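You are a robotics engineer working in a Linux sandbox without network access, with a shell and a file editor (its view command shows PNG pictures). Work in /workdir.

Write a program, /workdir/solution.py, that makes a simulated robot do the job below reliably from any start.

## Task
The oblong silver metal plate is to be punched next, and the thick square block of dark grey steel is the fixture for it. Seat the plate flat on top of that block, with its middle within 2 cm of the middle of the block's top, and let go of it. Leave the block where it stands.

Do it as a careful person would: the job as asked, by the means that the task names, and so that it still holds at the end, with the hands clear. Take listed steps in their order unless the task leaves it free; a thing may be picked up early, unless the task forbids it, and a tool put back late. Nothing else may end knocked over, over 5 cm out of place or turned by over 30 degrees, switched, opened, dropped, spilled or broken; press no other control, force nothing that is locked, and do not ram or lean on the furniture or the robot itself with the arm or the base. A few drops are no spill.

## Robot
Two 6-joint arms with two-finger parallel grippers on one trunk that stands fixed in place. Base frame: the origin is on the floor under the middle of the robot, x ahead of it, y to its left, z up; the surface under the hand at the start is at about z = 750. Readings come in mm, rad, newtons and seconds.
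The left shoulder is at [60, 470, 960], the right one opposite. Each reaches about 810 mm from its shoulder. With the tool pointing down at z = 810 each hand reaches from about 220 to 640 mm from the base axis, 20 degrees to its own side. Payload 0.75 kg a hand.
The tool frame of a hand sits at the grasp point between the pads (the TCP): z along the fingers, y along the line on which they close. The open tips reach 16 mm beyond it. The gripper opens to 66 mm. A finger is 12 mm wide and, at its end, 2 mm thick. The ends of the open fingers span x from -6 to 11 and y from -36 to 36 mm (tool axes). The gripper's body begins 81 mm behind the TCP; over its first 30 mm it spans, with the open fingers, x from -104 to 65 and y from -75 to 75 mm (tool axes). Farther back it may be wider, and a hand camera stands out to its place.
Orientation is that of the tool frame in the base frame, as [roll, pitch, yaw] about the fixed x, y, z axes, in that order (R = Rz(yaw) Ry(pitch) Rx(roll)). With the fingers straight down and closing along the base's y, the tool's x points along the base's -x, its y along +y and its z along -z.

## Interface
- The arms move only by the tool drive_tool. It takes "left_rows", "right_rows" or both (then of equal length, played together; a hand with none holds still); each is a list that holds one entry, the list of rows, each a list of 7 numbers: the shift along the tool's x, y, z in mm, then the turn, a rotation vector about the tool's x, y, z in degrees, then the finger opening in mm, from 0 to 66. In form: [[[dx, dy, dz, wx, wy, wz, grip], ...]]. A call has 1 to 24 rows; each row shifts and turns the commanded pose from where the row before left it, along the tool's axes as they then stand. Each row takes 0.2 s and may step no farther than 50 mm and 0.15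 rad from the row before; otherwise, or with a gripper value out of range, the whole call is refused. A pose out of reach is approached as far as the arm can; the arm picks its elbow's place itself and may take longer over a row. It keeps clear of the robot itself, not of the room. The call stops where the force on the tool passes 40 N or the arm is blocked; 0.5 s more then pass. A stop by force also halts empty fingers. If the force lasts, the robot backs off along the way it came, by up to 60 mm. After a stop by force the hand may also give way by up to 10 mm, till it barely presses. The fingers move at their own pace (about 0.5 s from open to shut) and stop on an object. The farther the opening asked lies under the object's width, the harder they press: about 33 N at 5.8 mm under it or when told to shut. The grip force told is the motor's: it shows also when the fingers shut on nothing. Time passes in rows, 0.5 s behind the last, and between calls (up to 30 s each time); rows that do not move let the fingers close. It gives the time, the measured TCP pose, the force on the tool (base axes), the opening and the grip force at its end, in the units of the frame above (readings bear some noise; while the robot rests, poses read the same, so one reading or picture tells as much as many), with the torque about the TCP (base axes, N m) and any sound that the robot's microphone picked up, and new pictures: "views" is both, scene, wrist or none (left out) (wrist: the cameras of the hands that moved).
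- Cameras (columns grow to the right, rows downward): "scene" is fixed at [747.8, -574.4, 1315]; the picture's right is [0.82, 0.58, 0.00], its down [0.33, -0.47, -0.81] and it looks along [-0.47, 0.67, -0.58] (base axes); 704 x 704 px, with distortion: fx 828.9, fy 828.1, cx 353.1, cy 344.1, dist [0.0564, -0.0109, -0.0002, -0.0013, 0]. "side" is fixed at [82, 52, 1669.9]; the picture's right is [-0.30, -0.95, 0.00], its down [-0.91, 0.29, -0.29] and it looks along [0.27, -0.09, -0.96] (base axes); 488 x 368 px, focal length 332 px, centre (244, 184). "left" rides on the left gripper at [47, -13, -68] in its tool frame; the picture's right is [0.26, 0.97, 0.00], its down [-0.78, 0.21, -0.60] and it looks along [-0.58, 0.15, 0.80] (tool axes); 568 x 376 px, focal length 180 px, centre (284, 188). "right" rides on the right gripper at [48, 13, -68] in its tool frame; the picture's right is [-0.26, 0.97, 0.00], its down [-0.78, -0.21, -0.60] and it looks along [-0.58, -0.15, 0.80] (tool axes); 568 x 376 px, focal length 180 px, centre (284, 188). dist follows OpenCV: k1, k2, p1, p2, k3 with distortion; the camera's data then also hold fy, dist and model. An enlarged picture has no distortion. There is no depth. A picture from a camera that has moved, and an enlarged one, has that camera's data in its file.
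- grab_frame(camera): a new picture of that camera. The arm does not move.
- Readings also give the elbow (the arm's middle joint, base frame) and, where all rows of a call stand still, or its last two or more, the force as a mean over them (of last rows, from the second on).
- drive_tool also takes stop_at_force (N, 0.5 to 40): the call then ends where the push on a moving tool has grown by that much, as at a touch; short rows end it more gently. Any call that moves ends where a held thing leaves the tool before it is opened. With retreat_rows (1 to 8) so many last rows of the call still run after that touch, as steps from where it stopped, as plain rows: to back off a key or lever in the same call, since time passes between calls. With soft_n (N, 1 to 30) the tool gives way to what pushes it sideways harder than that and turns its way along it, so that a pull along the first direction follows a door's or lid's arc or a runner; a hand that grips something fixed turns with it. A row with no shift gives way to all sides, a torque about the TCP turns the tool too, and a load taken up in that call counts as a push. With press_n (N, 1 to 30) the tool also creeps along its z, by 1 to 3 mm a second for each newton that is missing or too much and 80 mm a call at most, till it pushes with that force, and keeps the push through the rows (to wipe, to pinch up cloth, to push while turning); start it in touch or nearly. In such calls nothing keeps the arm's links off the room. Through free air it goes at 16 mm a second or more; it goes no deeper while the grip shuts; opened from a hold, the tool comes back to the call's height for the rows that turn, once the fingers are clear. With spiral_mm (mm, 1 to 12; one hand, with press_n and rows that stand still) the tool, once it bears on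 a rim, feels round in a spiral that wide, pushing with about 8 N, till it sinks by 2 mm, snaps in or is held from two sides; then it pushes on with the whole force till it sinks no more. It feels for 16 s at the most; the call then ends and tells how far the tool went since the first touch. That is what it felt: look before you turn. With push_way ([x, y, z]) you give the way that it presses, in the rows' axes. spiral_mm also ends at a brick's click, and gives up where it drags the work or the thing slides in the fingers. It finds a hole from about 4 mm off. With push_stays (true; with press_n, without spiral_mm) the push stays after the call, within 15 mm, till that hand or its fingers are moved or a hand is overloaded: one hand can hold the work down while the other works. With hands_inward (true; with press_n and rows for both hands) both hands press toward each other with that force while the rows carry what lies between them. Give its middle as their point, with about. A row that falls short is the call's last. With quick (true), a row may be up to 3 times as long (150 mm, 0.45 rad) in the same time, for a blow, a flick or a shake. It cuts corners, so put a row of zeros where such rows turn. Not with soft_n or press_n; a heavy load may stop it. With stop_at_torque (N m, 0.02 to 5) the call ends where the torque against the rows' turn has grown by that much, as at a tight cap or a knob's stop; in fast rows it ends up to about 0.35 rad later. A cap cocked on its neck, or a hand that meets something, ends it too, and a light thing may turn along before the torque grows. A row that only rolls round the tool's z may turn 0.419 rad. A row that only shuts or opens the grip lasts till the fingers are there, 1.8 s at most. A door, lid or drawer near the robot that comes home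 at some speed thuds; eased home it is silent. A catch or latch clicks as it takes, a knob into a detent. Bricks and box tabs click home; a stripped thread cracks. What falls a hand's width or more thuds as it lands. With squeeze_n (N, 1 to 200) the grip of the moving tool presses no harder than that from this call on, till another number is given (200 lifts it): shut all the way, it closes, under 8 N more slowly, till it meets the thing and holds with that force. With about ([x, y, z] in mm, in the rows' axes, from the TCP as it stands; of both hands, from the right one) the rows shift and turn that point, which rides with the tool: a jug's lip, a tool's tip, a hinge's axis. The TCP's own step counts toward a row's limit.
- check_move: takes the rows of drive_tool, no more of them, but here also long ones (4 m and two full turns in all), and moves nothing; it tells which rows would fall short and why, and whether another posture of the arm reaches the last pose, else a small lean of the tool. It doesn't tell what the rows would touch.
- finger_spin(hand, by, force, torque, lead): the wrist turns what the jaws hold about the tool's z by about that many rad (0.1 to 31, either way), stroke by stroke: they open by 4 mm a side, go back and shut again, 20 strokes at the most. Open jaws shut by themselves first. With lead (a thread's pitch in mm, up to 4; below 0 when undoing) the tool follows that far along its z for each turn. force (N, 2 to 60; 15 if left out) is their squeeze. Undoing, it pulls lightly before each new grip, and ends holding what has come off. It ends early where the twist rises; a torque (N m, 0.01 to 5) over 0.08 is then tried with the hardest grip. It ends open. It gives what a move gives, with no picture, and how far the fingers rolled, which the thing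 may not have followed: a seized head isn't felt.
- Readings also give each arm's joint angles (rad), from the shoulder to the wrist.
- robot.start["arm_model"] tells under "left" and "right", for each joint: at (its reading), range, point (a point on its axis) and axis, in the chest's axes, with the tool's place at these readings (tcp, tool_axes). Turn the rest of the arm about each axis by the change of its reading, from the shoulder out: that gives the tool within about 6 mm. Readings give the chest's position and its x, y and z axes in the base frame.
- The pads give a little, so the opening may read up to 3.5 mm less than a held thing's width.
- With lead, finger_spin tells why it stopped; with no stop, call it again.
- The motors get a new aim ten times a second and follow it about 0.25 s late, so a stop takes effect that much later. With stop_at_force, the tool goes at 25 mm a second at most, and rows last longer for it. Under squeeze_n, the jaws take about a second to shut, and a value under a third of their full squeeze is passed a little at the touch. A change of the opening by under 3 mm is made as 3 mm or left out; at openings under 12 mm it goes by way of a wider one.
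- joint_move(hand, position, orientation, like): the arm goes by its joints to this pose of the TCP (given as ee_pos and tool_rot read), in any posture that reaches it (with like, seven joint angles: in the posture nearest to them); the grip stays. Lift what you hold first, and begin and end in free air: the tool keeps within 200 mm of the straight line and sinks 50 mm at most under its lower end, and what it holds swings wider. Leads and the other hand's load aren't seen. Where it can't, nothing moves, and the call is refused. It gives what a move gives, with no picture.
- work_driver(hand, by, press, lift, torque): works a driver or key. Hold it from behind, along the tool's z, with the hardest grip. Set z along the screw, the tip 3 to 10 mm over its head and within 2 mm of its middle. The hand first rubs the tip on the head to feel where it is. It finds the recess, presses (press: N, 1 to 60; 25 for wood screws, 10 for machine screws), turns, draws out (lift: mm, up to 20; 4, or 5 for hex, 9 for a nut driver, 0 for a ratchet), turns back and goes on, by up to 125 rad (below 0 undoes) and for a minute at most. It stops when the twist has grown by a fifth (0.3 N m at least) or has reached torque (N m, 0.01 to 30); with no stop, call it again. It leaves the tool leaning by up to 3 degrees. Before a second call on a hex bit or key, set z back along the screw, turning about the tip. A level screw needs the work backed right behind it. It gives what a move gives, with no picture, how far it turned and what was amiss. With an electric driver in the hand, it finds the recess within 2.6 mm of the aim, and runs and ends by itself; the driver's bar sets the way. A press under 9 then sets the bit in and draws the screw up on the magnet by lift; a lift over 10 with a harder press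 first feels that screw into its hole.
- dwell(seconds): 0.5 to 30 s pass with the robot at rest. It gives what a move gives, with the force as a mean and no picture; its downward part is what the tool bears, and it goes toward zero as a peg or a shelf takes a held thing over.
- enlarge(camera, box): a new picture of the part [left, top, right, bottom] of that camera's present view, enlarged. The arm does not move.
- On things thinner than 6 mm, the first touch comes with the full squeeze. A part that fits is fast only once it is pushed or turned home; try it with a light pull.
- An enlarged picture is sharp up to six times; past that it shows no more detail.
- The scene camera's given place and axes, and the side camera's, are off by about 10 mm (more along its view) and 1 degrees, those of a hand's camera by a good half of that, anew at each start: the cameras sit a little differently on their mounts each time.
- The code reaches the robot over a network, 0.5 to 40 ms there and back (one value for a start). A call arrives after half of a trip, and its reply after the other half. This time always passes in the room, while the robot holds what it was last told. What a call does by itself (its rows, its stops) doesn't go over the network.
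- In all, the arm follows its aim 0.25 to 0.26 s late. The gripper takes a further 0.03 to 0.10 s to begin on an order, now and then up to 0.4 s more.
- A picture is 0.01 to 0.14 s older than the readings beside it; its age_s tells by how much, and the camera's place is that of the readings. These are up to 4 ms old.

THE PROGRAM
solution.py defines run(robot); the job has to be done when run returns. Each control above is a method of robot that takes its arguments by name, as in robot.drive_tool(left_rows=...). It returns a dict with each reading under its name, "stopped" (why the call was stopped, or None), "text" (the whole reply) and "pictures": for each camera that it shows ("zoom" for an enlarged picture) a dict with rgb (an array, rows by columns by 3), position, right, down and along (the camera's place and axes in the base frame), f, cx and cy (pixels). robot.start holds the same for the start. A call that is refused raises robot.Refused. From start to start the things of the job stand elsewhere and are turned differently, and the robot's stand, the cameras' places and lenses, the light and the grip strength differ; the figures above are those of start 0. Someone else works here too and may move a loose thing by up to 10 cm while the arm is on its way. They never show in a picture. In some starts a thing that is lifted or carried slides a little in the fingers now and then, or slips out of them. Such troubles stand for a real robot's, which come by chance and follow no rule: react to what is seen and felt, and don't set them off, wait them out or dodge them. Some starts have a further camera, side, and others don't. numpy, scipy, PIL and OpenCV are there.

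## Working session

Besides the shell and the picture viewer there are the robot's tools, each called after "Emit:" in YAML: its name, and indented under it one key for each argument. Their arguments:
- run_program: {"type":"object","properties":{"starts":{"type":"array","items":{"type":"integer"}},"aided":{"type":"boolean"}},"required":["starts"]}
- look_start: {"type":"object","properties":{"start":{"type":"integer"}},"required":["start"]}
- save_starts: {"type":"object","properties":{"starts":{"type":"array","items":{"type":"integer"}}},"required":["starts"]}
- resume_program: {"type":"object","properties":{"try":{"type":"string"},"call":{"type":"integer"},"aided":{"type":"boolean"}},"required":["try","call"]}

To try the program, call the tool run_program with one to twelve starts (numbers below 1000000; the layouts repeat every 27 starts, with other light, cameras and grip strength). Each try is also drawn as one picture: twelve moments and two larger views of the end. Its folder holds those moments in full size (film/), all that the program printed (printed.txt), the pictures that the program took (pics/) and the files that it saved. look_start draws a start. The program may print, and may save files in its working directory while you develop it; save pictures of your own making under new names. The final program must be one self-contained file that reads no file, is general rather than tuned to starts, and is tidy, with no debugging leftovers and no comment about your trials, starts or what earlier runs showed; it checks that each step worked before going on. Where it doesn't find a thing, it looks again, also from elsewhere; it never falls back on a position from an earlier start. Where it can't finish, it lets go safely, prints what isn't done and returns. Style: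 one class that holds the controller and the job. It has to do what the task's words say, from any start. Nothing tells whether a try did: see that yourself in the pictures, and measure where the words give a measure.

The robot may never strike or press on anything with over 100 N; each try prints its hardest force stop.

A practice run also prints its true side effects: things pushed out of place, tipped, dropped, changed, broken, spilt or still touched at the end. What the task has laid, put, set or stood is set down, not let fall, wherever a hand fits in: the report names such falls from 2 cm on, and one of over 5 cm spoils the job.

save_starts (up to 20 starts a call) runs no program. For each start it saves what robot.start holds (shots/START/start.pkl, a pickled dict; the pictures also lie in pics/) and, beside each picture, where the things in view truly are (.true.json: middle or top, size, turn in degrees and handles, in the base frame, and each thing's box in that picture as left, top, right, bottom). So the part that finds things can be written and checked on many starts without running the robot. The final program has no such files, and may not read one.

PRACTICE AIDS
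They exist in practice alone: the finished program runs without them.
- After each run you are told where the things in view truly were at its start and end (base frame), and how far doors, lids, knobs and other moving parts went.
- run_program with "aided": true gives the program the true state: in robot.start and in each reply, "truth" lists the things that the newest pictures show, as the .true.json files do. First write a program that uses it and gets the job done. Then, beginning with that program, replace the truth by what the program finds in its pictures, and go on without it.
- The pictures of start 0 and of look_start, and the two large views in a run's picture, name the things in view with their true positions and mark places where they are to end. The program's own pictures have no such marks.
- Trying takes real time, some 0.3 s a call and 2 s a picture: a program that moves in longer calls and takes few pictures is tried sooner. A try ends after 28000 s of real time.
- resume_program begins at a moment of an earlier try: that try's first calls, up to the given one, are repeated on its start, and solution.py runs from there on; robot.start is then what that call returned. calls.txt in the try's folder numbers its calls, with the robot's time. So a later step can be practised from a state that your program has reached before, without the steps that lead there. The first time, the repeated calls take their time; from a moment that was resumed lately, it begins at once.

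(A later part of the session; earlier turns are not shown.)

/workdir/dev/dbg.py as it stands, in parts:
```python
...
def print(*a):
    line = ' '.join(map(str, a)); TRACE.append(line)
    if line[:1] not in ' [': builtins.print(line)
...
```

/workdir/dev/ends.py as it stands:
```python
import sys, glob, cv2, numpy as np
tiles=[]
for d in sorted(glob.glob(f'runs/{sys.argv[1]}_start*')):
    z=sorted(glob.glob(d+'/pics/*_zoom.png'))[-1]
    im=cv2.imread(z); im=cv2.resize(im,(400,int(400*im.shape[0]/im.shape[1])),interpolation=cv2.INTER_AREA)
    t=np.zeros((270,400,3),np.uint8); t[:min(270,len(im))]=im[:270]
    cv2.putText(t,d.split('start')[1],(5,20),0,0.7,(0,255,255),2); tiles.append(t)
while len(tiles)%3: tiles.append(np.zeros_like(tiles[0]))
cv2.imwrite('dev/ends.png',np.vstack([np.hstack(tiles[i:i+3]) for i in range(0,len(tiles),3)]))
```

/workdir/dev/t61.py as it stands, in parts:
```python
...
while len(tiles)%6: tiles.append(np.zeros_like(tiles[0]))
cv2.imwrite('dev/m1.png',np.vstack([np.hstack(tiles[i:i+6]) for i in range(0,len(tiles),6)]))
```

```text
truly, at the start (base frame, mm): oblong blank backup plate middle [583.0, -148.0, 753.0], turned 143.0 degrees; punching block seat top [399.0, 68.0, 767.0], turned -92.0 degrees; steel punching block middle [399.0, 68.0, 760.0], turned 178.0 degrees; red display wedge middle [444.0, -85.0, 759.0], turned -180.0 degrees; laminated guide board middle [507.0, 230.0, 752.0], turned 180.0 degrees; black touchscreen wallet middle [516.0, -237.0, 756.0], turned -169.0 degrees; orange opening pick middle [527.0, -204.0, 751.0], turned 176.0 degrees; clear usb dongle middle [558.0, -177.0, 755.0], turned 69.0 degrees; round power plug middle [510.0, -335.0, 755.0], turned 90.0 degrees; cased miner middle [640.0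, -12.0, 772.0], turned -165.0 degrees; cased miner fan middle [661.0, -5.0, 784.0], turned to 0.0 degrees (shut 0.0, open 360.0); grey node computer middle [637.0, 243.0, 772.0], turned 178.0 degrees; handwritten note card middle [595.0, -229.0, 751.0], turned -176.0 degrees; black computer lid middle [717.0, 131.0, 774.0], turned -180.0 degrees; black mini computer middle [717.0, 131.0, 762.0], turned -180.0 degrees
truly, at the end (base frame, mm): oblong blank backup plate middle [399.0, 68.0, 770.0], turned 178.0 degrees; punching block seat top [398.0, 68.0, 767.0], turned -92.0 degrees; centre punch tip middle [473.0, 495.0, 758.0], slid to -0.0 (shut 0.0, open 12.0); white charging plug middle [511.0, -535.0, 754.0], turned 90.0 degrees; automatic centre punch middle [533.0, 495.0, 758.0], turned 180.0 degrees; chip card reader middle [500.0, -616.0, 771.0], turned -180.0 degrees; round power plug middle [510.0, -335.0, 755.0], turned 90.0 degrees; microfibre cloth middle [316.0, 669.0, 753.0], its own corners [[145.0, 833.0, 753.0], [154.0, 509.0, 754.0], [477.0, 512.0, 754.0], [468.0, 835.0, 755.0]], 100% lying open; white charging lead middle [622.0, -489.0, 753.0]; round power lead middle [622.0, -381.0, 753.0]; rubber stamp middle [460.0, -730.0, 790.0], turned -90.0 degrees; grey plate tray middle [640.0, 435.0, 757.0], turned 180.0 degrees; black touchscreen wallet middle [516.0, -237.0, 756.0], turned -169.0 degrees; yellow washer tray middle [640.0, 550.0, 757.0], turned -180.0 degrees; laminated guide board middle [507.0, 230.0, 752.0], turned 180.0 degrees; teal chip card middle [620.0, -630.0, 753.0], turned 180.0 degrees
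truly, parts that move: cased miner fan turns from 0 (shut) to 360 (open) degrees: 0 at the start, 0 to 0 on the way, 0 at the end; centre punch tip slides from 0 (shut) to 12 (open) mm: -0 at the start, -0 to -0 on the way, -0 at the end; wallet on key slides from 0 (shut) to 1 (open) mm: -0 at the start, -0 to -0 on the way, -0 at the end; wallet ok key slides from 0 (shut) to 1 (open) mm: -0 at the start, -0 to -0 on the way, -0 at the end; wallet f key slides from 0 (shut) to 1 (open) mm: -0 at the start, -0 to -0 on the way, -0 at the end; wallet down key slides from 0 (shut) to 1 (open) mm: -0 at the start, -0 to -0 on the way, -0 at the end; wallet delete key slides from 0 (shut) to 1 (open) mm: -0 at the start, -0 to -0 on the way, -0 at the end; wallet e key slides from 0 (shut) to 1 (open) mm: -0 at the start, -0 to -0 on the way, -0 at the end
The plate is seated in the block.

start 134: the program ran to its end; ended at 175 s after 151 calls; force stops 0; side effects: none; picture: runs/050_start134/film.png
truly, at the start (base frame, mm): oblong blank backup plate middle [633.0, -148.0, 753.0], turned 143.0 degrees; punching block seat top [309.0, 119.0, 767.0], turned 70.0 degrees; spray bottle trigger middle [260.0, -838.0, 975.0], turned to -0.0 degrees (shut 0.0, open 20.0); spray bottle middle [260.0, -875.0, 885.0], turned -90.0 degrees; steel punching block middle [309.0, 119.0, 760.0], turned -20.0 degrees; sponge middle [390.0, -875.0, 766.0]; rubber stamp middle [510.0, -730.0, 790.0], turned -90.0 degrees; chip card reader middle [550.0, -616.0, 771.0], turned 180.0 degrees; ink pad middle [513.0, -865.0, 759.0], turned -90.0 degrees; laminated guide board middle [557.0, 230.0, 752.0], turned 180.0 degrees; white charging plug middle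 [561.0, -535.0, 754.0], turned 90.0 degrees; red display wedge middle [494.0, -85.0, 759.0], turned 180.0 degrees; ink pad lid middle [587.0, -865.0, 753.0], turned to 180.0 degrees (shut 0.0, open 180.0); voucher card middle [665.0, -760.0, 751.0], turned 180.0 degrees
truly, at the end (base frame, mm): oblong blank backup plate middle [309.0, 119.0, 770.0], turned 160.0 degrees; punching block seat top [309.0, 119.0, 767.0], turned 70.0 degrees; centre punch tip middle [523.0, 495.0, 758.0], slid to -0.0 (shut 0.0, open 12.0); white charging plug middle [561.0, -535.0, 754.0], turned 90.0 degrees; automatic centre punch middle [583.0, 495.0, 758.0], turned 180.0 degrees; microfibre cloth middle [366.0, 669.0, 753.0], its own corners [[195.0, 833.0, 753.0], [204.0, 509.0, 754.0], [527.0, 512.0, 754.0], [518.0, 835.0, 755.0]], 100% lying open; chip card reader middle [550.0, -616.0, 771.0], turned 180.0 degrees; round power plug middle [559.0, -335.0, 755.0], turned 90.0 degrees; rubber stamp middle [510.0, -730.0, 790.0], turned -90.0 degrees; white charging lead middle [672.0, -490.0, 753.0]; black touchscreen wallet middle [566.0, -237.0, 756.0], turned -169.0 degrees; round power lead middle [672.0, -381.0, 753.0]; laminated guide board middle [557.0, 230.0, 752.0], turned 180.0 degrees; grey plate tray middle [690.0, 435.0, 757.0], turned 180.0 degrees; spray bottle trigger middle [260.0, -838.0, 975.0], turned to -0.0 degrees (shut 0.0, open 20.0); teal chip card middle [670.0, -630.0, 753.0], turned 180.0 degrees
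truly, parts that move: spray bottle trigger turns from 0 (shut) to 20 (open) degrees: -0 at the start, -0 to -0 on the way, -0 at the end; ink pad lid turns from 0 (shut) to 180 (open) degrees: 180 at the start, 180 to 180 on the way, 180 at the end; wallet on key slides from 0 (shut) to 1 (open) mm: -0 at the start, -0 to -0 on the way, -0 at the end; wallet ok key slides from 0 (shut) to 1 (open) mm: -0 at the start, -0 to -0 on the way, -0 at the end; cased miner fan turns from 0 (shut) to 360 (open) degrees: 0 at the start, 0 to 0 on the way, 0 at the end; wallet f key slides from 0 (shut) to 1 (open) mm: -0 at the start, -0 to -0 on the way, -0 at the end; wallet down key slides from 0 (shut) to 1 (open) mm: -0 at the start, -0 to -0 on the way, -0 at the end; wallet delete key slides from 0 (shut) to 1 (open) mm: -0 at the start, -0 to -0 on the way, -0 at the end
Setback: the arm was stopped: stopped in row 1 (right hand): the held thing left the tool; the commanded pose is now the measured one.
Setback: the arm was stopped: stopped in row 8 (right hand): the held thing left the tool; the commanded pose is now the measured one.
Setback: the arm was stopped: stopped in row 3 (right hand): the held thing left the tool; the commanded pose is now the measured one.
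The plate is seated in the block.

start 135: the program ran to its end; ended at 175 s after 170 calls; force stops 0; side effects: none; picture: runs/050_start135/film.png
truly, at the start (base frame, mm): oblong blank backup plate middle [583.0, -148.0, 753.0], turned 143.0 degrees; punching block seat top [259.0, 98.0, 767.0], turned -58.0 degrees; steel punching block middle [259.0, 98.0, 760.0], turned -148.0 degrees; red display wedge middle [444.0, -85.0, 759.0], turned 180.0 degrees; black touchscreen wallet middle [516.0, -237.0, 756.0], turned -169.0 degrees; orange opening pick middle [527.0, -204.0, 751.0], turned 176.0 degrees; round power plug middle [509.0, -335.0, 755.0], turned 90.0 degrees; clear usb dongle middle [558.0, -177.0, 755.0], turned 68.0 degrees; handwritten note card middle [595.0, -229.0, 751.0], turned -176.0 degrees; laminated guide board middle [507.0, 230.0, 752.0], turned 180.0 degrees; round power lead middle [622.0, -381.0, 753.0]; plain washer middle [678.0, -188.0, 752.0], turned 180.0 degrees; clear keypad wallet middle [684.0, -258.0, 759.0], turned -178.0 degrees; blue signer board middle [682.0, -139.0, 759.0], turned 179.0 degrees; cased miner middle [640.0, -12.0, 772.0], turned -165.0 degrees; grey node computer middle [637.0, 242.0, 772.0], turned 178.0 degrees
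truly, at the end (base frame, mm): oblong blank backup plate middle [259.0, 101.0, 770.0], turned -147.0 degrees; punching block seat top [259.0, 101.0, 767.0], turned -57.0 degrees; centre punch tip middle [473.0, 495.0, 758.0], slid to -0.0 (shut 0.0, open 12.0); white charging plug middle [511.0, -535.0, 754.0], turned 90.0 degrees; automatic centre punch middle [533.0, 495.0, 758.0], turned 180.0 degrees; chip card reader middle [500.0, -616.0, 771.0], turned 180.0 degrees; round power plug middle [509.0, -335.0, 755.0], turned 90.0 degrees; white charging lead middle [622.0, -490.0, 753.0]; microfibre cloth middle [316.0, 669.0, 753.0], its own corners [[145.0, 833.0, 753.0], [154.0, 509.0, 754.0], [477.0, 512.0, 754.0], [468.0, 835.0, 755.0]], 100% lying open; round power lead middle [622.0, -381.0, 753.0]; rubber stamp middle [460.0, -730.0, 790.0], turned -90.0 degrees; black touchscreen wallet middle [516.0, -237.0, 756.0], turned -169.0 degrees; grey plate tray middle [640.0, 435.0, 757.0], turned 180.0 degrees; teal chip card middle [620.0, -630.0, 753.0], turned 180.0 degrees; blue card tray middle [620.0, -630.0, 756.0], turned 180.0 degrees; laminated guide board middle [507.0, 230.0, 752.0], turned 180.0 degrees
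truly, parts that move: signer select button slides from 0 (shut) to 0 (open) mm: -0 at the start, -0 to -0 on the way, -0 at the end; centre punch tip slides from 0 (shut) to 12 (open) mm: -0 at the start, -0 to -0 on the way, -0 at the end; cased miner fan turns from 0 (shut) to 360 (open) degrees: 0 at the start, 0 to 0 on the way, 0 at the end; touchscreen wallet side button slides from 0 (shut) to 0 (open) mm: -0 at the start, -0 to -0 on the way, -0 at the end; wallet on key slides from 0 (shut) to 1 (open) mm: -0 at the start, -0 to -0 on the way, -0 at the end; wallet ok key slides from 0 (shut) to 1 (open) mm: -0 at the start, -0 to -0 on the way, -0 at the end; wallet f key slides from 0 (shut) to 1 (open) mm: -0 at the start, -0 to -0 on the way, -0 at the end; wallet down key slides from 0 (shut) to 1 (open) mm: -0 at the start, -0 to -0 on the way, -0 at the end
Setback: the arm was stopped: stopped in row 1 (right hand): the held thing left the tool; the commanded pose is now the measured one.
Setback: the arm was stopped: stopped in row 2 (right hand): the held thing left the tool; the commanded pose is now the measured one.
The plate is seated in the block.
```

```bash
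cd /workdir; python3 dev/ends.py 050; ls runs/050_start125; cut -c1-220 runs/050_start125/calls.txt | sed -n 1,130p | head -130
```

```text
calls.txt
film
film.png
pics
printed.txt
solution.py
1 0.1 s grab_frame
2 1.9 s enlarge
3 2.0 s grab_frame
4 4.3 s enlarge
5 10.8 s drive_tool
6 14.8 s drive_tool
7 14.8 s grab_frame
8 15.1 s enlarge
9 19.0 s drive_tool
10 19.0 s grab_frame
11 19.2 s enlarge
12 21.4 s drive_tool
13 26.4 s drive_tool
14 26.4 s enlarge
15 28.0 s drive_tool
16 28.1 s enlarge
17 29.5 s drive_tool
18 29.5 s enlarge
19 30.3 s drive_tool
20 31.0 s drive_tool
21 31.8 s drive_tool
22 32.7 s drive_tool
23 33.4 s drive_tool
24 34.2 s drive_tool
25 34.9 s drive_tool
26 35.7 s drive_tool
27 36.4 s drive_tool
28 37.8 s drive_tool
29 39.0 s drive_tool
30 43.5 s drive_tool
31 43.5 s grab_frame
32 43.8 s enlarge
33 47.8 s drive_tool
34 47.8 s grab_frame
35 48.0 s enlarge
36 50.4 s drive_tool
37 55.3 s drive_tool
38 55.4 s enlarge
39 57.0 s drive_tool
40 57.0 s enlarge
41 58.4 s drive_tool
42 58.4 s enlarge
43 59.2 s drive_tool
44 60.0 s drive_tool
45 60.7 s drive_tool
46 61.5 s drive_tool
47 62.2 s drive_tool
48 63.1 s drive_tool
49 63.9 s drive_tool
50 64.6 s drive_tool
51 65.4 s drive_tool
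52 66.5 s drive_tool
53 67.7 s drive_tool
54 67.7 s enlarge
55 71.5 s drive_tool
56 71.5 s enlarge
57 73.0 s drive_tool
58 73.1 s enlarge
59 74.0 s drive_tool
60 74.7 s drive_tool
61 75.5 s drive_tool
62 76.2 s drive_tool
63 76.9 s drive_tool
64 77.7 s drive_tool
65 78.4 s drive_tool
66 79.2 s drive_tool
67 79.2 s enlarge
68 80.1 s drive_tool
69 80.8 s drive_tool
70 81.6 s drive_tool
71 82.3 s drive_tool
72 83.1 s drive_tool
73 83.8 s drive_tool
74 83.8 s enlarge
75 84.8 s drive_tool
76 85.5 s drive_tool
77 86.2 s drive_tool
78 87.0 s drive_tool
79 87.7 s drive_tool
80 87.7 s enlarge
81 89.0 s drive_tool
82 90.0 s drive_tool
83 91.2 s drive_tool
84 92.5 s drive_tool
85 92.5 s enlarge
86 94.4 s drive_tool
87 95.9 s drive_tool
88 96.7 s drive_tool
89 97.4 s drive_tool
90 98.1 s drive_tool
91 98.9 s drive_tool
92 99.6 s drive_tool
93 100.3 s drive_tool
94 101.1 s drive_tool
95 101.8 s drive_tool
96 102.6 s drive_tool
97 103.3 s drive_tool
98 104.0 s drive_tool
99 104.8 s drive_tool
100 105.5 s drive_tool
101 106.3 s drive_tool
102 107.0 s drive_tool
103 107.8 s drive_tool
104 108.5 s drive_tool
105 109.2 s drive_tool
106 110.0 s drive_tool
107 110.7 s drive_tool
108 111.7 s drive_tool
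109 112.4 s drive_tool
110 113.1 s drive_tool
111 113.9 s drive_tool
112 114.6 s drive_tool
113 115.3 s drive_tool
114 116.1 s drive_tool
115 116.8 s drive_tool
116 117.6 s drive_tool
117 118.4 s drive_tool
118 119.8 s drive_tool
119 121.1 s drive_tool
120 121.1 s enlarge
121 122.7 s drive_tool
122 128.1 s drive_tool
123 130.6 s drive_tool
```

View /workdir/dev/ends.png

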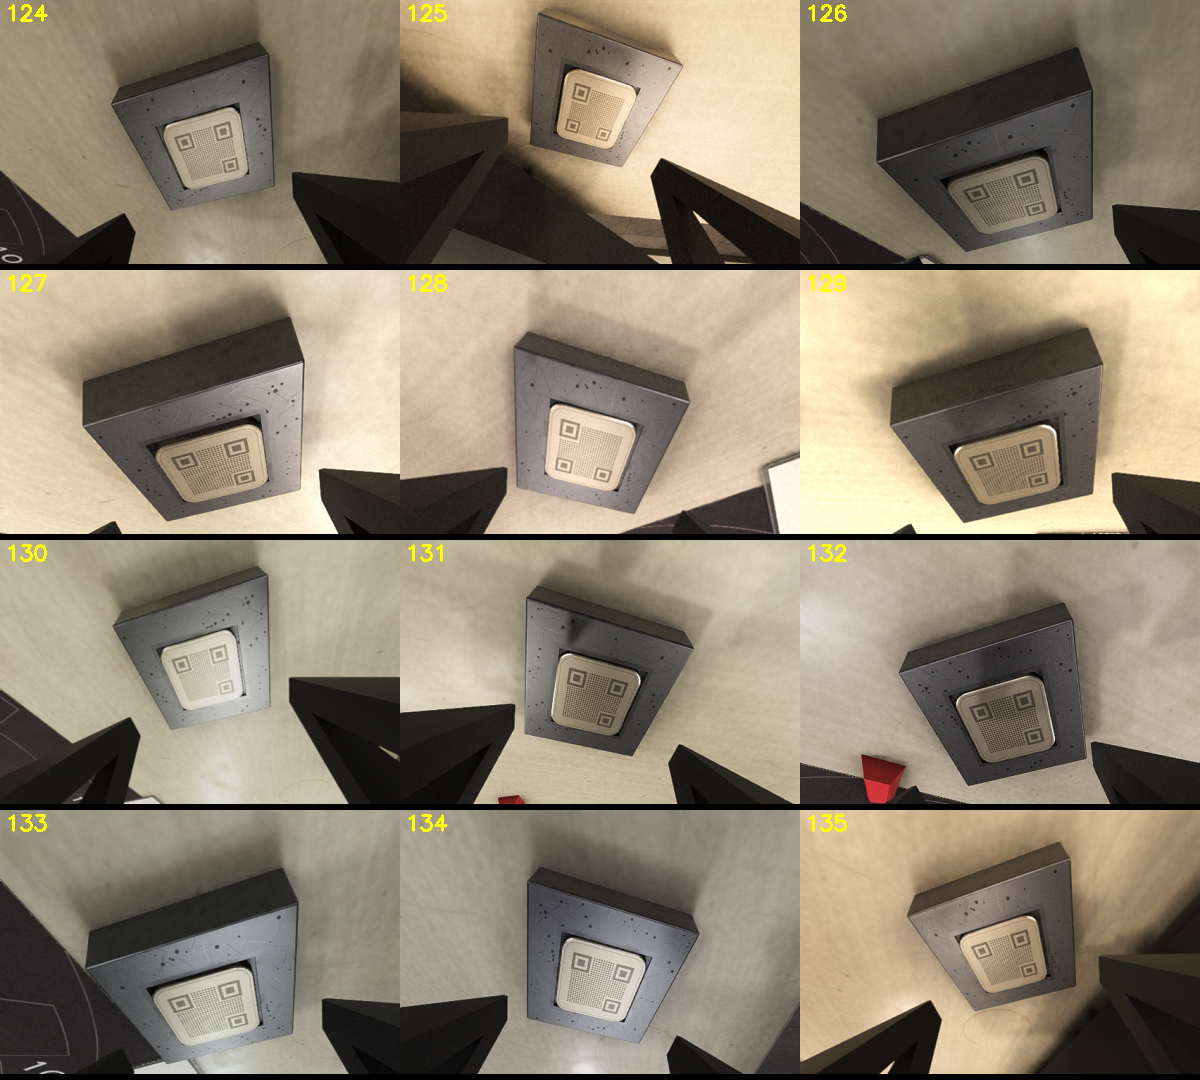

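```bash
cd /workdir; cat dev/sol.py dev/cls.py dev/dbg.py > solution.py; ls runs/050_start125/pics | head -40; ls runs/050_start125/film
```

```text
000_left.json
000_left.png
000_right.json
000_right.png
000_scene.json
000_scene.png
000_side.json
000_side.png
001_scene.json
001_scene.png
002_zoom.json
002_zoom.png
003_scene.json
003_scene.png
004_zoom.json
004_zoom.png
008_left.json
008_left.png
009_zoom.json
009_zoom.png
012_left.json
012_left.png
013_zoom.json
013_zoom.png
017_zoom.json
017_zoom.png
019_zoom.json
019_zoom.png
021_zoom.json
021_zoom.png
037_left.json
037_left.png
038_zoom.json
038_zoom.png
040_left.json
040_left.png
041_zoom.json
041_zoom.png
045_zoom.json
045_zoom.png
00_0s.png
01_2s.png
02_19s.png
03_32s.png
04_43s.png
05_57s.png
06_73s.png
07_84s.png
08_94s.png
09_106s.png
10_118s.png
11_131s.png
```

Emit:
run_program:
  starts: [125,128,129,134]
  aided: true

```text
start 125: the program ran to its end; ended at 113 s after 105 calls; force stops 0; side effects: none; picture: runs/051_start125/film.png
truly, at the start (base frame, mm): oblong blank backup plate middle [482.0, 343.0, 753.0], turned -172.0 degrees; punching block seat top [252.0, 151.0, 767.0], turned 34.0 degrees; steel punching block middle [252.0, 151.0, 760.0], turned -56.0 degrees; cased miner fan middle [436.0, 499.0, 784.0], turned to 0.0 degrees (shut 0.0, open 360.0); cased miner middle [426.0, 479.0, 772.0], turned -120.0 degrees; laminated guide board middle [161.0, 557.0, 752.0], turned -135.0 degrees; red display wedge middle [338.0, 289.0, 759.0], turned -135.0 degrees; black computer lid middle [380.0, 635.0, 774.0], turned -135.0 degrees; grey node computer middle [244.0, 657.0, 772.0], turned -137.0 degrees; black mini computer middle [380.0, 635.0, 762.0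], turned -135.0 degrees; bare miner board fan middle [473.0, 597.0, 779.0], turned to 0.0 degrees (shut 0.0, open 360.0); bare miner board middle [459.0, 582.0, 769.0], turned -122.0 degrees; black server memory card middle [410.0, 665.0, 755.0], turned 135.0 degrees; clear usb dongle middle [484.0, 305.0, 755.0], turned 114.0 degrees; blue signer board middle [545.0, 420.0, 759.0], turned -136.0 degrees; white chip card middle [540.0, 538.0, 751.0], turned -126.0 degrees
truly, at the end (base frame, mm): oblong blank backup plate middle [253.0, 150.0, 770.0], turned 124.0 degrees; punching block seat top [252.0, 151.0, 767.0], turned 34.0 degrees; cased miner fan middle [436.0, 499.0, 784.0], turned to 0.0 degrees (shut 0.0, open 360.0); cased miner page button middle [437.0, 444.0, 778.0], slid to -0.0 (shut 0.0, open 1.0); cased miner reset button middle [428.0, 429.0, 778.0], slid to -0.0 (shut 0.0, open 1.0); cased miner middle [426.0, 479.0, 772.0], turned -120.0 degrees; bare miner board fan middle [473.0, 597.0, 779.0], turned to 0.0 degrees (shut 0.0, open 360.0); bare miner board middle [459.0, 582.0, 769.0], turned -122.0 degrees; black computer lid middle [380.0, 635.0, 774.0], turned -135.0 degrees; blue signer board middle [545.0, 420.0, 759.0], turned -136.0 degrees; white chip card middle [540.0, 538.0, 751.0], turned -126.0 degrees; water can cap middle [656.0, 584.0, 926.0], turned -114.0 degrees; grey signer memory card middle [566.0, 439.0, 755.0], turned 134.0 degrees; black mini computer middle [380.0, 635.0, 762.0], turned -135.0 degrees; stamped washer middle [580.0, 472.0, 752.0], turned -115.0 degrees; clear usb dongle middle [484.0, 305.0, 755.0], turned 113.0 degrees
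truly, parts that move: cased miner fan turns from 0 (shut) to 360 (open) degrees: 0 at the start, 0 to 0 on the way, 0 at the end; bare miner board fan turns from 0 (shut) to 360 (open) degrees: 0 at the start, 0 to 0 on the way, 0 at the end; signer select button slides from 0 (shut) to 0 (open) mm: -0 at the start, -0 to -0 on the way, -0 at the end; wallet on key slides from 0 (shut) to 1 (open) mm: -0 at the start, -0 to -0 on the way, -0 at the end; wallet ok key slides from 0 (shut) to 1 (open) mm: -0 at the start, -0 to -0 on the way, -0 at the end; wallet down key slides from 0 (shut) to 1 (open) mm: -0 at the start, -0 to -0 on the way, -0 at the end; touchscreen wallet side button slides from 0 (shut) to 0 (open) mm: -0 at the start, -0 to -0 on the way, -0 at the end; spray bottle trigger turns from 0 (shut) to 20 (open) degrees: -0 at the start, -0 to -0 on the way, -0 at the end
Setback: the plate is not seen where it was.
Setback: the arm was stopped: stopped in row 1 (left hand): the held thing left the tool; the commanded pose is now the measured one.
The plate is seated in the block.
calls 105 time 112.7

start 128: the program ran to its end; ended at 104 s after 111 calls; force stops 0; side effects: none; picture: runs/051_start128/film.png
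truly, at the start (base frame, mm): oblong blank backup plate middle [583.0, -98.0, 753.0], turned 143.0 degrees; punching block seat top [367.0, 87.0, 767.0], turned 127.0 degrees; black touchscreen wallet middle [516.0, -187.0, 756.0], turned -169.0 degrees; round power plug middle [510.0, -285.0, 755.0], turned 90.0 degrees; touchscreen wallet side button middle [481.0, -157.0, 757.0], slid to -0.0 (shut 0.0, open 0.0); orange opening pick middle [527.0, -154.0, 751.0], turned 176.0 degrees; clear usb dongle middle [558.0, -127.0, 755.0], turned 69.0 degrees; handwritten note card middle [595.0, -179.0, 751.0], turned -176.0 degrees; steel punching block middle [367.0, 87.0, 760.0], turned 37.0 degrees; round power lead middle [622.0, -331.0, 753.0]; red display wedge middle [444.0, -35.0, 759.0], turned -180.0 degrees; clear keypad wallet middle [684.0, -208.0, 759.0], turned -178.0 degrees; signer select button middle [659.0, -88.0, 769.0], slid to -0.0 (shut 0.0, open 0.0); plain washer middle [678.0, -137.0, 752.0], turned 180.0 degrees; white charging plug middle [511.0, -485.0, 754.0], turned 90.0 degrees; cased miner reset button middle [606.0, 0.0, 778.0], slid to -0.0 (shut 0.0, open 1.0)
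truly, at the end (base frame, mm): oblong blank backup plate middle [368.0, 89.0, 770.0], turned 127.0 degrees; punching block seat top [368.0, 89.0, 767.0], turned 127.0 degrees; white charging plug middle [511.0, -485.0, 754.0], turned 90.0 degrees; chip card reader middle [500.0, -566.0, 771.0], turned -180.0 degrees; automatic centre punch middle [533.0, 545.0, 758.0], turned 180.0 degrees; rubber stamp middle [460.0, -680.0, 790.0], turned -90.0 degrees; round power plug middle [510.0, -285.0, 755.0], turned 90.0 degrees; laminated guide board middle [507.0, 280.0, 752.0], turned 180.0 degrees; white charging lead middle [622.0, -439.0, 753.0]; spare washer middle [609.0, 584.0, 754.0], turned -95.0 degrees; grey plate tray middle [640.0, 485.0, 757.0], turned 180.0 degrees; spare washer middle [609.0, 616.0, 754.0], turned -146.0 degrees; teal chip card middle [620.0, -580.0, 753.0], turned 180.0 degrees; blue card tray middle [620.0, -580.0, 756.0], turned -180.0 degrees; microfibre cloth middle [316.0, 719.0, 753.0], its own corners [[145.0, 883.0, 753.0], [154.0, 559.0, 754.0], [477.0, 562.0, 754.0], [468.0, 885.0, 755.0]], 100% lying open; spare washer middle [640.0, 584.0, 754.0], turned -112.0 degrees
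truly, parts that move: touchscreen wallet side button slides from 0 (shut) to 0 (open) mm: -0 at the start, -0 to -0 on the way, -0 at the end; signer select button slides from 0 (shut) to 0 (open) mm: -0 at the start, -0 to -0 on the way, -0 at the end; cased miner reset button slides from 0 (shut) to 1 (open) mm: -0 at the start, -0 to -0 on the way, -0 at the end; cased miner page button slides from 0 (shut) to 1 (open) mm: -0 at the start, -0 to -0 on the way, -0 at the end; cased miner fan turns from 0 (shut) to 360 (open) degrees: 0 at the start, 0 to 0 on the way, 0 at the end; signer a key slides from 0 (shut) to 0 (open) mm: -0 at the start, -0 to -0 on the way, -0 at the end; signer b key slides from 0 (shut) to 0 (open) mm: -0 at the start, -0 to -0 on the way, -0 at the end; wallet on key slides from 0 (shut) to 1 (open) mm: -0 at the start, -0 to -0 on the way, -0 at the end
The plate is seated in the block.
calls 111 time 103.7

start 129: the program ran to its end; ended at 99 s after 104 calls; force stops 0; side effects: none; picture: runs/051_start129/film.png
truly, at the start (base frame, mm): oblong blank backup plate middle [633.0, -148.0, 753.0], turned 143.0 degrees; punching block seat top [384.0, 79.0, 767.0], turned -66.0 degrees; steel punching block middle [384.0, 79.0, 760.0], turned -156.0 degrees; red display wedge middle [494.0, -85.0, 759.0], turned 180.0 degrees; black touchscreen wallet middle [566.0, -237.0, 756.0], turned -169.0 degrees; orange opening pick middle [577.0, -204.0, 751.0], turned 176.0 degrees; round power plug middle [559.0, -335.0, 755.0], turned 90.0 degrees; clear usb dongle middle [608.0, -177.0, 755.0], turned 68.0 degrees; laminated guide board middle [557.0, 230.0, 752.0], turned 180.0 degrees; handwritten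 note card middle [645.0, -229.0, 751.0], turned -176.0 degrees; signer select button middle [709.0, -139.0, 769.0], slid to -0.0 (shut 0.0, open 0.0); round power lead middle [672.0, -381.0, 753.0]; wallet on key middle [719.0, -229.0, 766.0], slid to -0.0 (shut 0.0, open 1.0); wallet f key middle [730.0, -228.0, 766.0], slid to -0.0 (shut 0.0, open 1.0)
truly, at the end (base frame, mm): oblong blank backup plate middle [386.0, 81.0, 770.0], turned 114.0 degrees; punching block seat top [386.0, 80.0, 767.0], turned -66.0 degrees; centre punch tip middle [523.0, 495.0, 758.0], slid to -0.0 (shut 0.0, open 12.0); white charging plug middle [561.0, -535.0, 754.0], turned 90.0 degrees; automatic centre punch middle [583.0, 495.0, 758.0], turned 180.0 degrees; microfibre cloth middle [366.0, 669.0, 753.0], its own corners [[195.0, 833.0, 753.0], [204.0, 509.0, 754.0], [527.0, 512.0, 754.0], [518.0, 835.0, 755.0]], 100% lying open; chip card reader middle [550.0, -616.0, 771.0], turned 180.0 degrees; round power plug middle [559.0, -335.0, 755.0], turned 90.0 degrees; rubber stamp middle [510.0, -730.0, 790.0], turned -90.0 degrees; spare washer middle [659.0, 534.0, 754.0], turned -95.0 degrees; white charging lead middle [672.0, -490.0, 753.0]; black touchscreen wallet middle [566.0, -237.0, 756.0], turned -169.0 degrees; laminated guide board middle [557.0, 230.0, 752.0], turned 180.0 degrees; round power lead middle [672.0, -381.0, 753.0]; grey plate tray middle [690.0, 435.0, 757.0], turned 180.0 degrees; yellow washer tray middle [690.0, 550.0, 757.0], turned 180.0 degrees
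truly, parts that move: signer select button slides from 0 (shut) to 0 (open) mm: -0 at the start, -0 to -0 on the way, -0 at the end; wallet on key slides from 0 (shut) to 1 (open) mm: -0 at the start, -0 to -0 on the way, -0 at the end; wallet f key slides from 0 (shut) to 1 (open) mm: -0 at the start, -0 to -0 on the way, -0 at the end; centre punch tip slides from 0 (shut) to 12 (open) mm: -0 at the start, -0 to -0 on the way, -0 at the end; cased miner fan turns from 0 (shut) to 360 (open) degrees: 0 at the start, 0 to 0 on the way, 0 at the end; touchscreen wallet side button slides from 0 (shut) to 0 (open) mm: -0 at the start, -0 to -0 on the way, -0 at the end; wallet ok key slides from 0 (shut) to 1 (open) mm: -0 at the start, -0 to -0 on the way, -0 at the end; wallet down key slides from 0 (shut) to 1 (open) mm: -0 at the start, -0 to -0 on the way, -0 at the end
The plate is seated in the block.
calls 104 time 99.0

start 134: the program ran to its end; ended at 118 s after 107 calls; force stops 0; side effects: none; picture: runs/051_start134/film.png
truly, at the start (base frame, mm): oblong blank backup plate middle [633.0, -148.0, 753.0], turned 143.0 degrees; punching block seat top [309.0, 119.0, 767.0], turned 70.0 degrees; spray bottle trigger middle [260.0, -838.0, 975.0], turned to -0.0 degrees (shut 0.0, open 20.0); spray bottle middle [260.0, -875.0, 885.0], turned -90.0 degrees; steel punching block middle [309.0, 119.0, 760.0], turned -20.0 degrees; sponge middle [390.0, -875.0, 766.0]; rubber stamp middle [510.0, -730.0, 790.0], turned -90.0 degrees; chip card reader middle [550.0, -616.0, 771.0], turned 180.0 degrees; ink pad middle [513.0, -865.0, 759.0], turned -90.0 degrees; laminated guide board middle [557.0, 230.0, 752.0], turned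 180.0 degrees; white charging plug middle [561.0, -535.0, 754.0], turned 90.0 degrees; red display wedge middle [494.0, -85.0, 759.0], turned 180.0 degrees; ink pad lid middle [587.0, -865.0, 753.0], turned to 180.0 degrees (shut 0.0, open 180.0); voucher card middle [665.0, -760.0, 751.0], turned 180.0 degrees
truly, at the end (base frame, mm): oblong blank backup plate middle [309.0, 121.0, 770.0], turned -110.0 degrees; punching block seat top [309.0, 120.0, 767.0], turned 70.0 degrees; white charging plug middle [561.0, -535.0, 754.0], turned 90.0 degrees; automatic centre punch middle [583.0, 495.0, 758.0], turned 180.0 degrees; chip card reader middle [550.0, -616.0, 771.0], turned 180.0 degrees; round power plug middle [559.0, -335.0, 755.0], turned 90.0 degrees; rubber stamp middle [510.0, -730.0, 790.0], turned -90.0 degrees; white charging lead middle [672.0, -490.0, 753.0]; black touchscreen wallet middle [566.0, -237.0, 756.0], turned -169.0 degrees; round power lead middle [672.0, -381.0, 753.0]; laminated guide board middle [557.0, 230.0, 752.0], turned 180.0 degrees; grey plate tray middle [690.0, 435.0, 757.0], turned 180.0 degrees; yellow washer tray middle [690.0, 550.0, 757.0], turned 180.0 degrees; spray bottle trigger middle [260.0, -838.0, 975.0], turned to -0.0 degrees (shut 0.0, open 20.0); spare washer middle [690.0, 566.0, 754.0], turned -163.0 degrees; teal chip card middle [670.0, -630.0, 753.0], turned 180.0 degrees
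truly, parts that move: spray bottle trigger turns from 0 (shut) to 20 (open) degrees: -0 at the start, -0 to -0 on the way, -0 at the end; ink pad lid turns from 0 (shut) to 180 (open) degrees: 180 at the start, 180 to 180 on the way, 180 at the end; wallet on key slides from 0 (shut) to 1 (open) mm: -0 at the start, -0 to -0 on the way, -0 at the end; wallet ok key slides from 0 (shut) to 1 (open) mm: -0 at the start, -0 to -0 on the way, -0 at the end; cased miner fan turns from 0 (shut) to 360 (open) degrees: 0 at the start, 0 to 0 on the way, 0 at the end; wallet f key slides from 0 (shut) to 1 (open) mm: -0 at the start, -0 to -0 on the way, -0 at the end; wallet down key slides from 0 (shut) to 1 (open) mm: -0 at the start, -0 to -0 on the way, -0 at the end; wallet delete key slides from 0 (shut) to 1 (open) mm: -0 at the start, -0 to -0 on the way, -0 at the end
Setback: the arm was stopped: stopped in row 17 (right hand): the held thing left the tool; the commanded pose is now the measured one.
The plate is seated in the block.
calls 107 time 117.5
```

```bash
cd /workdir; cat > dev/sheet.py <<'E'
import sys, glob, os, cv2, numpy as np
d=sys.argv[1]; a,b=int(sys.argv[2]),int(sys.argv[3])
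ps=sorted(glob.glob(d+'/pics/*.png'),key=lambda p:int(os.path.basename(p).split('_')[0]))
tiles=[]
for p in ps:
    n=os.path.basename(p)[:-4]
    if not a<=int(n.split('_')[0])<=b: continue
    im=cv2.imread(p); s=min(300/im.shape[1],200/im.shape[0]); im=cv2.resize(im,None,fx=s,fy=s,interpolation=cv2.INTER_AREA)
    t=np.zeros((200,300,3),np.uint8); t[:im.shape[0],:im.shape[1]]=im; cv2.putText(t,n,(3,15),0,0.5,(0,255,255),1); tiles.append(t)
print(len(tiles)); tiles=tiles[:30]
while len(tiles)%5: tiles.append(np.zeros_like(tiles[0]))
cv2.imwrite('dev/m1.png',np.vstack([np.hstack(tiles[i:i+5]) for i in range(0,len(tiles),5)]))
E
python3 dev/sheet.py runs/050_start129 5 170; awk '{printf "%s:%s%s ", $1,$2,substr($4,1,1)}' runs/050_start129/calls.txt | head -c 2500
```

```text
36
1:0.1g 2:2.0e 3:2.1g 4:4.9e 5:10.3d 6:14.1d 7:14.2g 8:14.4e 9:19.3d 10:19.4g 11:19.5e 12:22.2d 13:23.5d 14:23.6e 15:25.4d 16:25.4e 17:26.8d 18:26.9e 19:27.7d 20:28.4d 21:29.2d 22:29.9d 23:30.7d 24:31.4d 25:32.2d 26:32.9d 27:33.7d 28:34.4d 29:35.2d 30:36.0d 31:36.7d 32:37.5d 33:38.6d 34:39.6d 35:40.5d 36:41.2d 37:42.1d 38:42.8d 39:44.2d 40:49.4d 41:49.5g 42:49.7e 43:54.7d 44:54.7g 45:55.0e 46:57.5d 47:58.8d 48:58.9e 49:60.7d 50:60.7e 51:62.1d 52:62.2e 53:63.0d 54:63.7d 55:64.5d 56:65.2d 57:66.0d 58:66.7d 59:67.5d 60:68.2d 61:69.0d 62:70.2d 63:71.1d 64:72.0d 65:72.0e 66:75.4d 67:76.2d 68:76.9d 69:78.3d 70:82.3d 71:82.3g 72:82.5e 73:86.4d 74:86.4g 75:86.5e 76:88.6d 77:91.2d 78:91.2e 79:93.0d 80:93.0e 81:94.4d 82:94.5e 83:95.3d 84:96.1d 85:96.8d 86:97.6d 87:98.3d 88:99.1d 89:99.8d 90:100.7d 91:101.4d 92:102.2d 93:103.0d 94:103.8d 95:104.5d 96:105.3d 97:106.4d 98:107.4d 99:108.4d 100:109.7d 101:115.8d 102:117.3d 103:117.4g 104:117.5e 105:123.5d 106:125.1d 107:125.1g 108:125.3e 109:127.8d 110:129.4d 111:129.4e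 112:131.2d 113:131.3e 114:132.7d 115:132.7e 116:133.6d 117:134.3d 118:135.1d 119:135.8d 120:136.6d 121:137.3d 122:138.2d 123:138.9d 124:139.7d 125:140.4d 126:141.2d 127:141.9d 128:143.6d 129:144.6d 130:146.1d 131:147.4d 132:153.8d 133:155.1d 134:155.2g 135:155.4e 136:161.2d 137:162.6d 138:162.6g 139:162.8e 140:165.4d 141:166.7d 142:166.8e 143:168.6d 144:168.6e 145:170.0d 146:170.1e 147:170.9d 148:171.7d 149:172.5d 150:173.2d 151:174.0d 152:174.8d 153:175.5d 154:176.3d 155:177.1d 156:177.9d 157:178.6d 158:179.4d 159:180.1d 160:181.3d 161:182.2d 162:183.0d 163:183.0e 164:188.4d 165:189.6d 166:189.6e 167:191.3d 168:191.3e 169:192.3d 170:193.1d 171:193.8d 172:194.6d 173:195.3d 174:196.1d 175:196.8d 176:197.6d 177:197.6e 178:198.7d 179:198.8e 180:199.8d 181:200.8d 182:201.5d 183:202.3d 184:203.1d 185:203.8d 186:204.6d 187:205.3d 188:206.1d 189:206.8d 190:207.6d 191:208.3d 192:209.1d 193:209.8d 194:209.9e 195:211.3d 196:212.3d 197:213.0d 198:214.4d 199:215.8d 200:215.9e 201:218.0d 202:219.4d 203:220.1d 204:220.9d 205:221.7d 206:222.4d 207:223.2d 208:224.1d 209:224.9d 210:225.6d 211:226.4d 212:227.1d 213:227.9d 214:228.6d 215:229.4d 216:230.1d 217:230.9d 218:231.6d 219:232.4d 220:233.2d 221:233.9d 222:234.7d 223:235.4d 224:236.2d 225:236.9d 226:237.7d 227:238.4d 228:239.2d 229:239.9d 230:240.9d 231:241.6d 232:243.0d 233:244.2d 234:244.2e 235:245.8d 236:251.1d 237:252.1d 
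```

View /workdir/dev/m1.png

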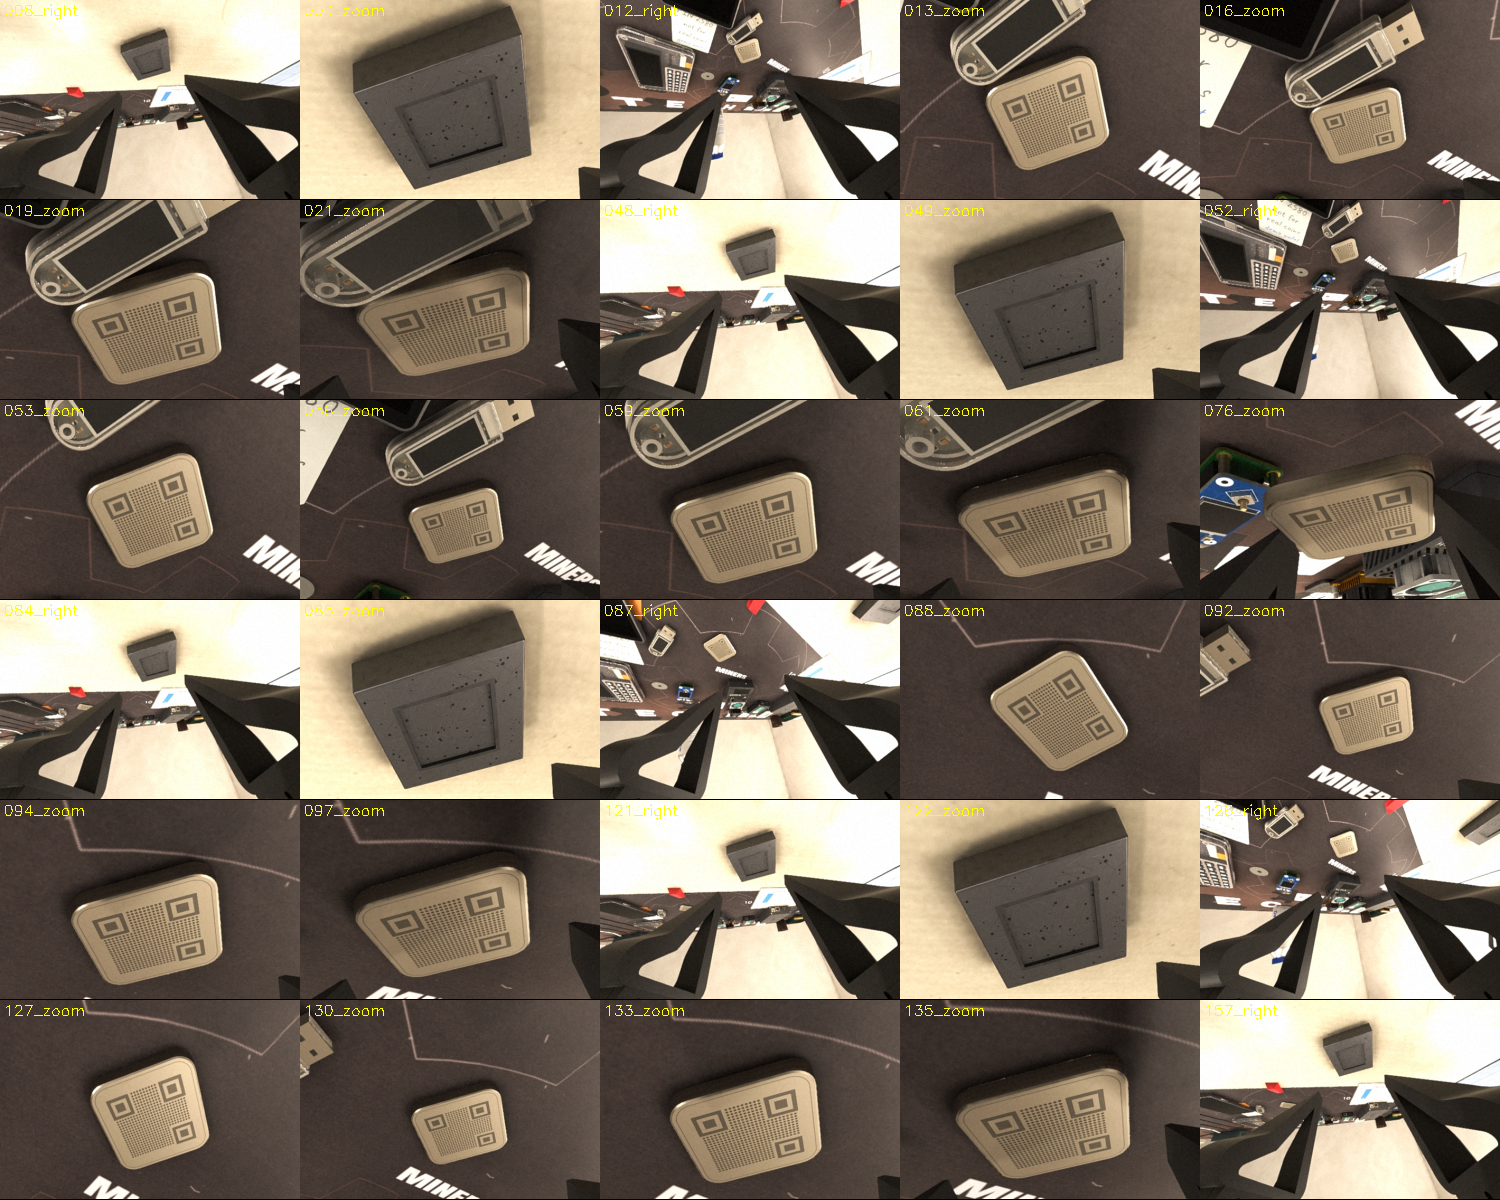

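```bash
cd /workdir; for r in $(ls runs | cut -d_ -f1 | sort -u); do echo -n "$r: "; for d in runs/${r}_start*; do n=$(grep -c "held thing left" $d/printed.txt 2>/dev/null); echo -n "${d##*start}=$n "; done; echo; done | tail -32; grep -h "held thing left" runs/0[34]*/printed.txt | sed 's/.*stopped in row \([0-9]*\) (\([a-z]*\).*/\1\2/' | tr '\n' ' '; diff dev/final_v2.py dev/final_v3.py
```

```text
019: 29=0 31=0 32=0 33=0 36=0 37=0 41=0 42=0 
020: 33=0 
021: 32=0 
022: 32=0 
023: 32=0 
024: 33=0 
025: 15=0 
026: 32=0 
027: 25=0 
028: 19=0 
029: 27=0 33=0 38=0 43=0 45=0 47=0 50=0 51=0 53=0 
031: 50=0 
032: 43=0 
033: 50=0 
034: 50=0 
035: 43=0 
036: 50=0 
037: 43=0 
038: 43=0 50=2 54=4 57=3 61=0 62=0 67=0 71=0 
039: 54=0 72=0 73=0 74=0 75=0 76=0 77=0 78=0 79=0 80=0 81=0 83=0 
040: 43=1 50=0 54=4 61=0 62=0 84=0 
041: 85=0 86=0 87=0 88=0 89=0 90=0 91=1 92=0 93=0 94=2 95=0 96=2 
042: 100=0 101=0 102=0 103=0 104=0 105=0 106=0 107=0 108=0 109=1 110=0 111=0 
043: 108=0 
044: 112=0 113=0 114=0 115=0 116=0 117=1 118=0 119=0 120=0 121=1 122=0 123=0 
045: 116=1 
046: 116=0 
047: 116=0 
048: 108=0 116=1 123=0 
049: 116=0 
050: 124=0 125=0 126=0 127=0 128=1 129=4 130=0 131=2 132=0 133=0 134=3 135=2 
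051: 125=1 128=0 129=0 134=1 
1right 14right 8right 17right 1right 14right 1right 7right 6right 1right 1right 1right 1right 1right 1right 9right 1right 6right 11right 6right 3right 1right 10right 1right 35c35,37
< GRIPPER_BODY = np.array([[x, y, z] for x in (-104, -20, 65) for y in range(-75, 76, 25) for z in (-81, -111)])
---
> HAND_BALLS = np.array([[x, y * side, z, radius] for side in (1, -1) for x, y, z, radius in (
>     (3, 20, -1, 20), (0, 35, -31, 22), (6, 37, -59, 28), (44, 13, -76, 20),  # round the fingers and the camera
>     (0, 75, -81, 15), (65, 25, -81, 15), (65, 25, -111, 15), (-104, 25, -81, 15))])  # and round the gripper's body
37c39,40
< PRESSING_ROOM = 35.0  # needed over it, since a pressing hand is aimed well below where it is
---
> PRESSING_ROOM = 20.0  # needed over it, since a pressing hand is aimed well below where it is
> BESIDE = 25.8  # from the plate's middle to where a nudge begins
109a113,124
> def headroom(T):
>     """How far a hand can sink from this tool pose before it meets the plinth."""
>     x, _, z = apply(T, HAND_BALLS[:, :3]).T
>     overlap = HAND_BALLS[:, 3] ** 2 - np.maximum(x - PLINTH_FRONT, 0) ** 2
>     return (z - np.sqrt(abs(overlap)))[overlap > 0].min(initial=np.inf) - PLINTH_TOP
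> 
> 
> def crowding(T):
>     """A cost for the room that a hand lacks for pressing down from this tool pose."""
>     return 0.05 * np.clip(PRESSING_ROOM - headroom(T), 0, 1.5 * PRESSING_ROOM)
> 
> 
474,476c489,490
<         q, body = self.posture(T), apply(T, GRIPPER_BODY)
<         room = body[body[:, 0] < PLINTH_FRONT + 15, 2].min(initial=np.inf) - PLINTH_TOP
<         if q is None or room < 15:
---
>         q = self.posture(T)
>         if q is None or headroom(T) < 0:
481c495
<         return bend + stretch + 0.025 * max(PRESSING_ROOM - room, 0)
---
>         return bend + stretch + crowding(T)
498a513,516
>     def hindrance(self, T):
>         """The cost of the plinth being in the way of a nudge along the x axis of a block at T."""
>         return crowding(self.reach(T @ level(-BESIDE, 0, 0), CLEAR_LEANS[0]))
> 
692c710
<             seat = min(seats[lean, side] for side in range(4))
---
>             seat = min(seats[lean, side] + self.hindrance(block @ quarter(side)) for side in range(4))
708c726,727
<         return {(lean, k): cost + 3 * (k not in sides) for (lean, k), cost in self.stances(squared(block, plate)).items()}
---
>         looks, touches = (self.stances(squared(T, plate)) for T in (block, self.raised_edge()[0]))
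>         return {(lean, k): max(looks[lean, k], min(touches[lean, k], 6)) + 3 * (k not in sides) for lean, k in looks}
734a754,760
>     def raised_edge(self):
>         """The spot beside the plate's raised edge, and the way from there to the low side in the block's axes."""
>         T = self.on_block()
>         slope = T[:2, 2] if tilt_of(T) > FLAT else -T[:2, 3]
>         way = np.sign(slope) * ((0, 1) if abs(slope[1]) > 0.6 * abs(slope[0]) else (1, 0))
>         return self.known["block"] @ level(*(T[:2, 3] - BESIDE * way), T[2, 3]), way
> 
770c796,797
<         return min((T @ quarter(k) for k in range(4)), key=lambda side: self.cost(self.offer(side, 0, 0)))
---
>         sides = [T @ quarter(k) for k in range(4)]
>         return min(sides, key=lambda side: self.cost(self.offer(side, 0, 0)) + self.hindrance(side))
776c803
<             if self.strain(self.offer(block, 0, 0)) > FINE_STRAIN + 0.3:
---
>             if self.strain(self.offer(block, 0, 0)) + self.hindrance(block) > FINE_STRAIN + 0.3:
799,803c826,828
<         block, plate, newtons = self.known["block"], self.on_block(), 4 + self.nudges
<         slope = plate[:2, 2] if tilt_of(plate) > FLAT else -plate[:2, 3]
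<         way = np.sign(slope) * ((0, 1) if abs(slope[1]) > 0.6 * abs(slope[0]) else (1, 0))
<         spot = block @ level(*(plate[:2, 3] - way * (PLATE[1] / 2 + 5)), plate[2, 3])
<         slide = block[:3, :3] @ [*way * (NUDGE_PLAY[way[0]] + 0.5 * self.nudges - plate[:2, 3] @ way), -5]
---
>         (spot, way), newtons = self.raised_edge(), 4 + self.nudges
>         travel = NUDGE_PLAY[way[0]] + 0.5 * self.nudges - self.on_block()[:2, 3] @ way
>         slide = spot[:3, :3] @ [*way * travel, -5]
```

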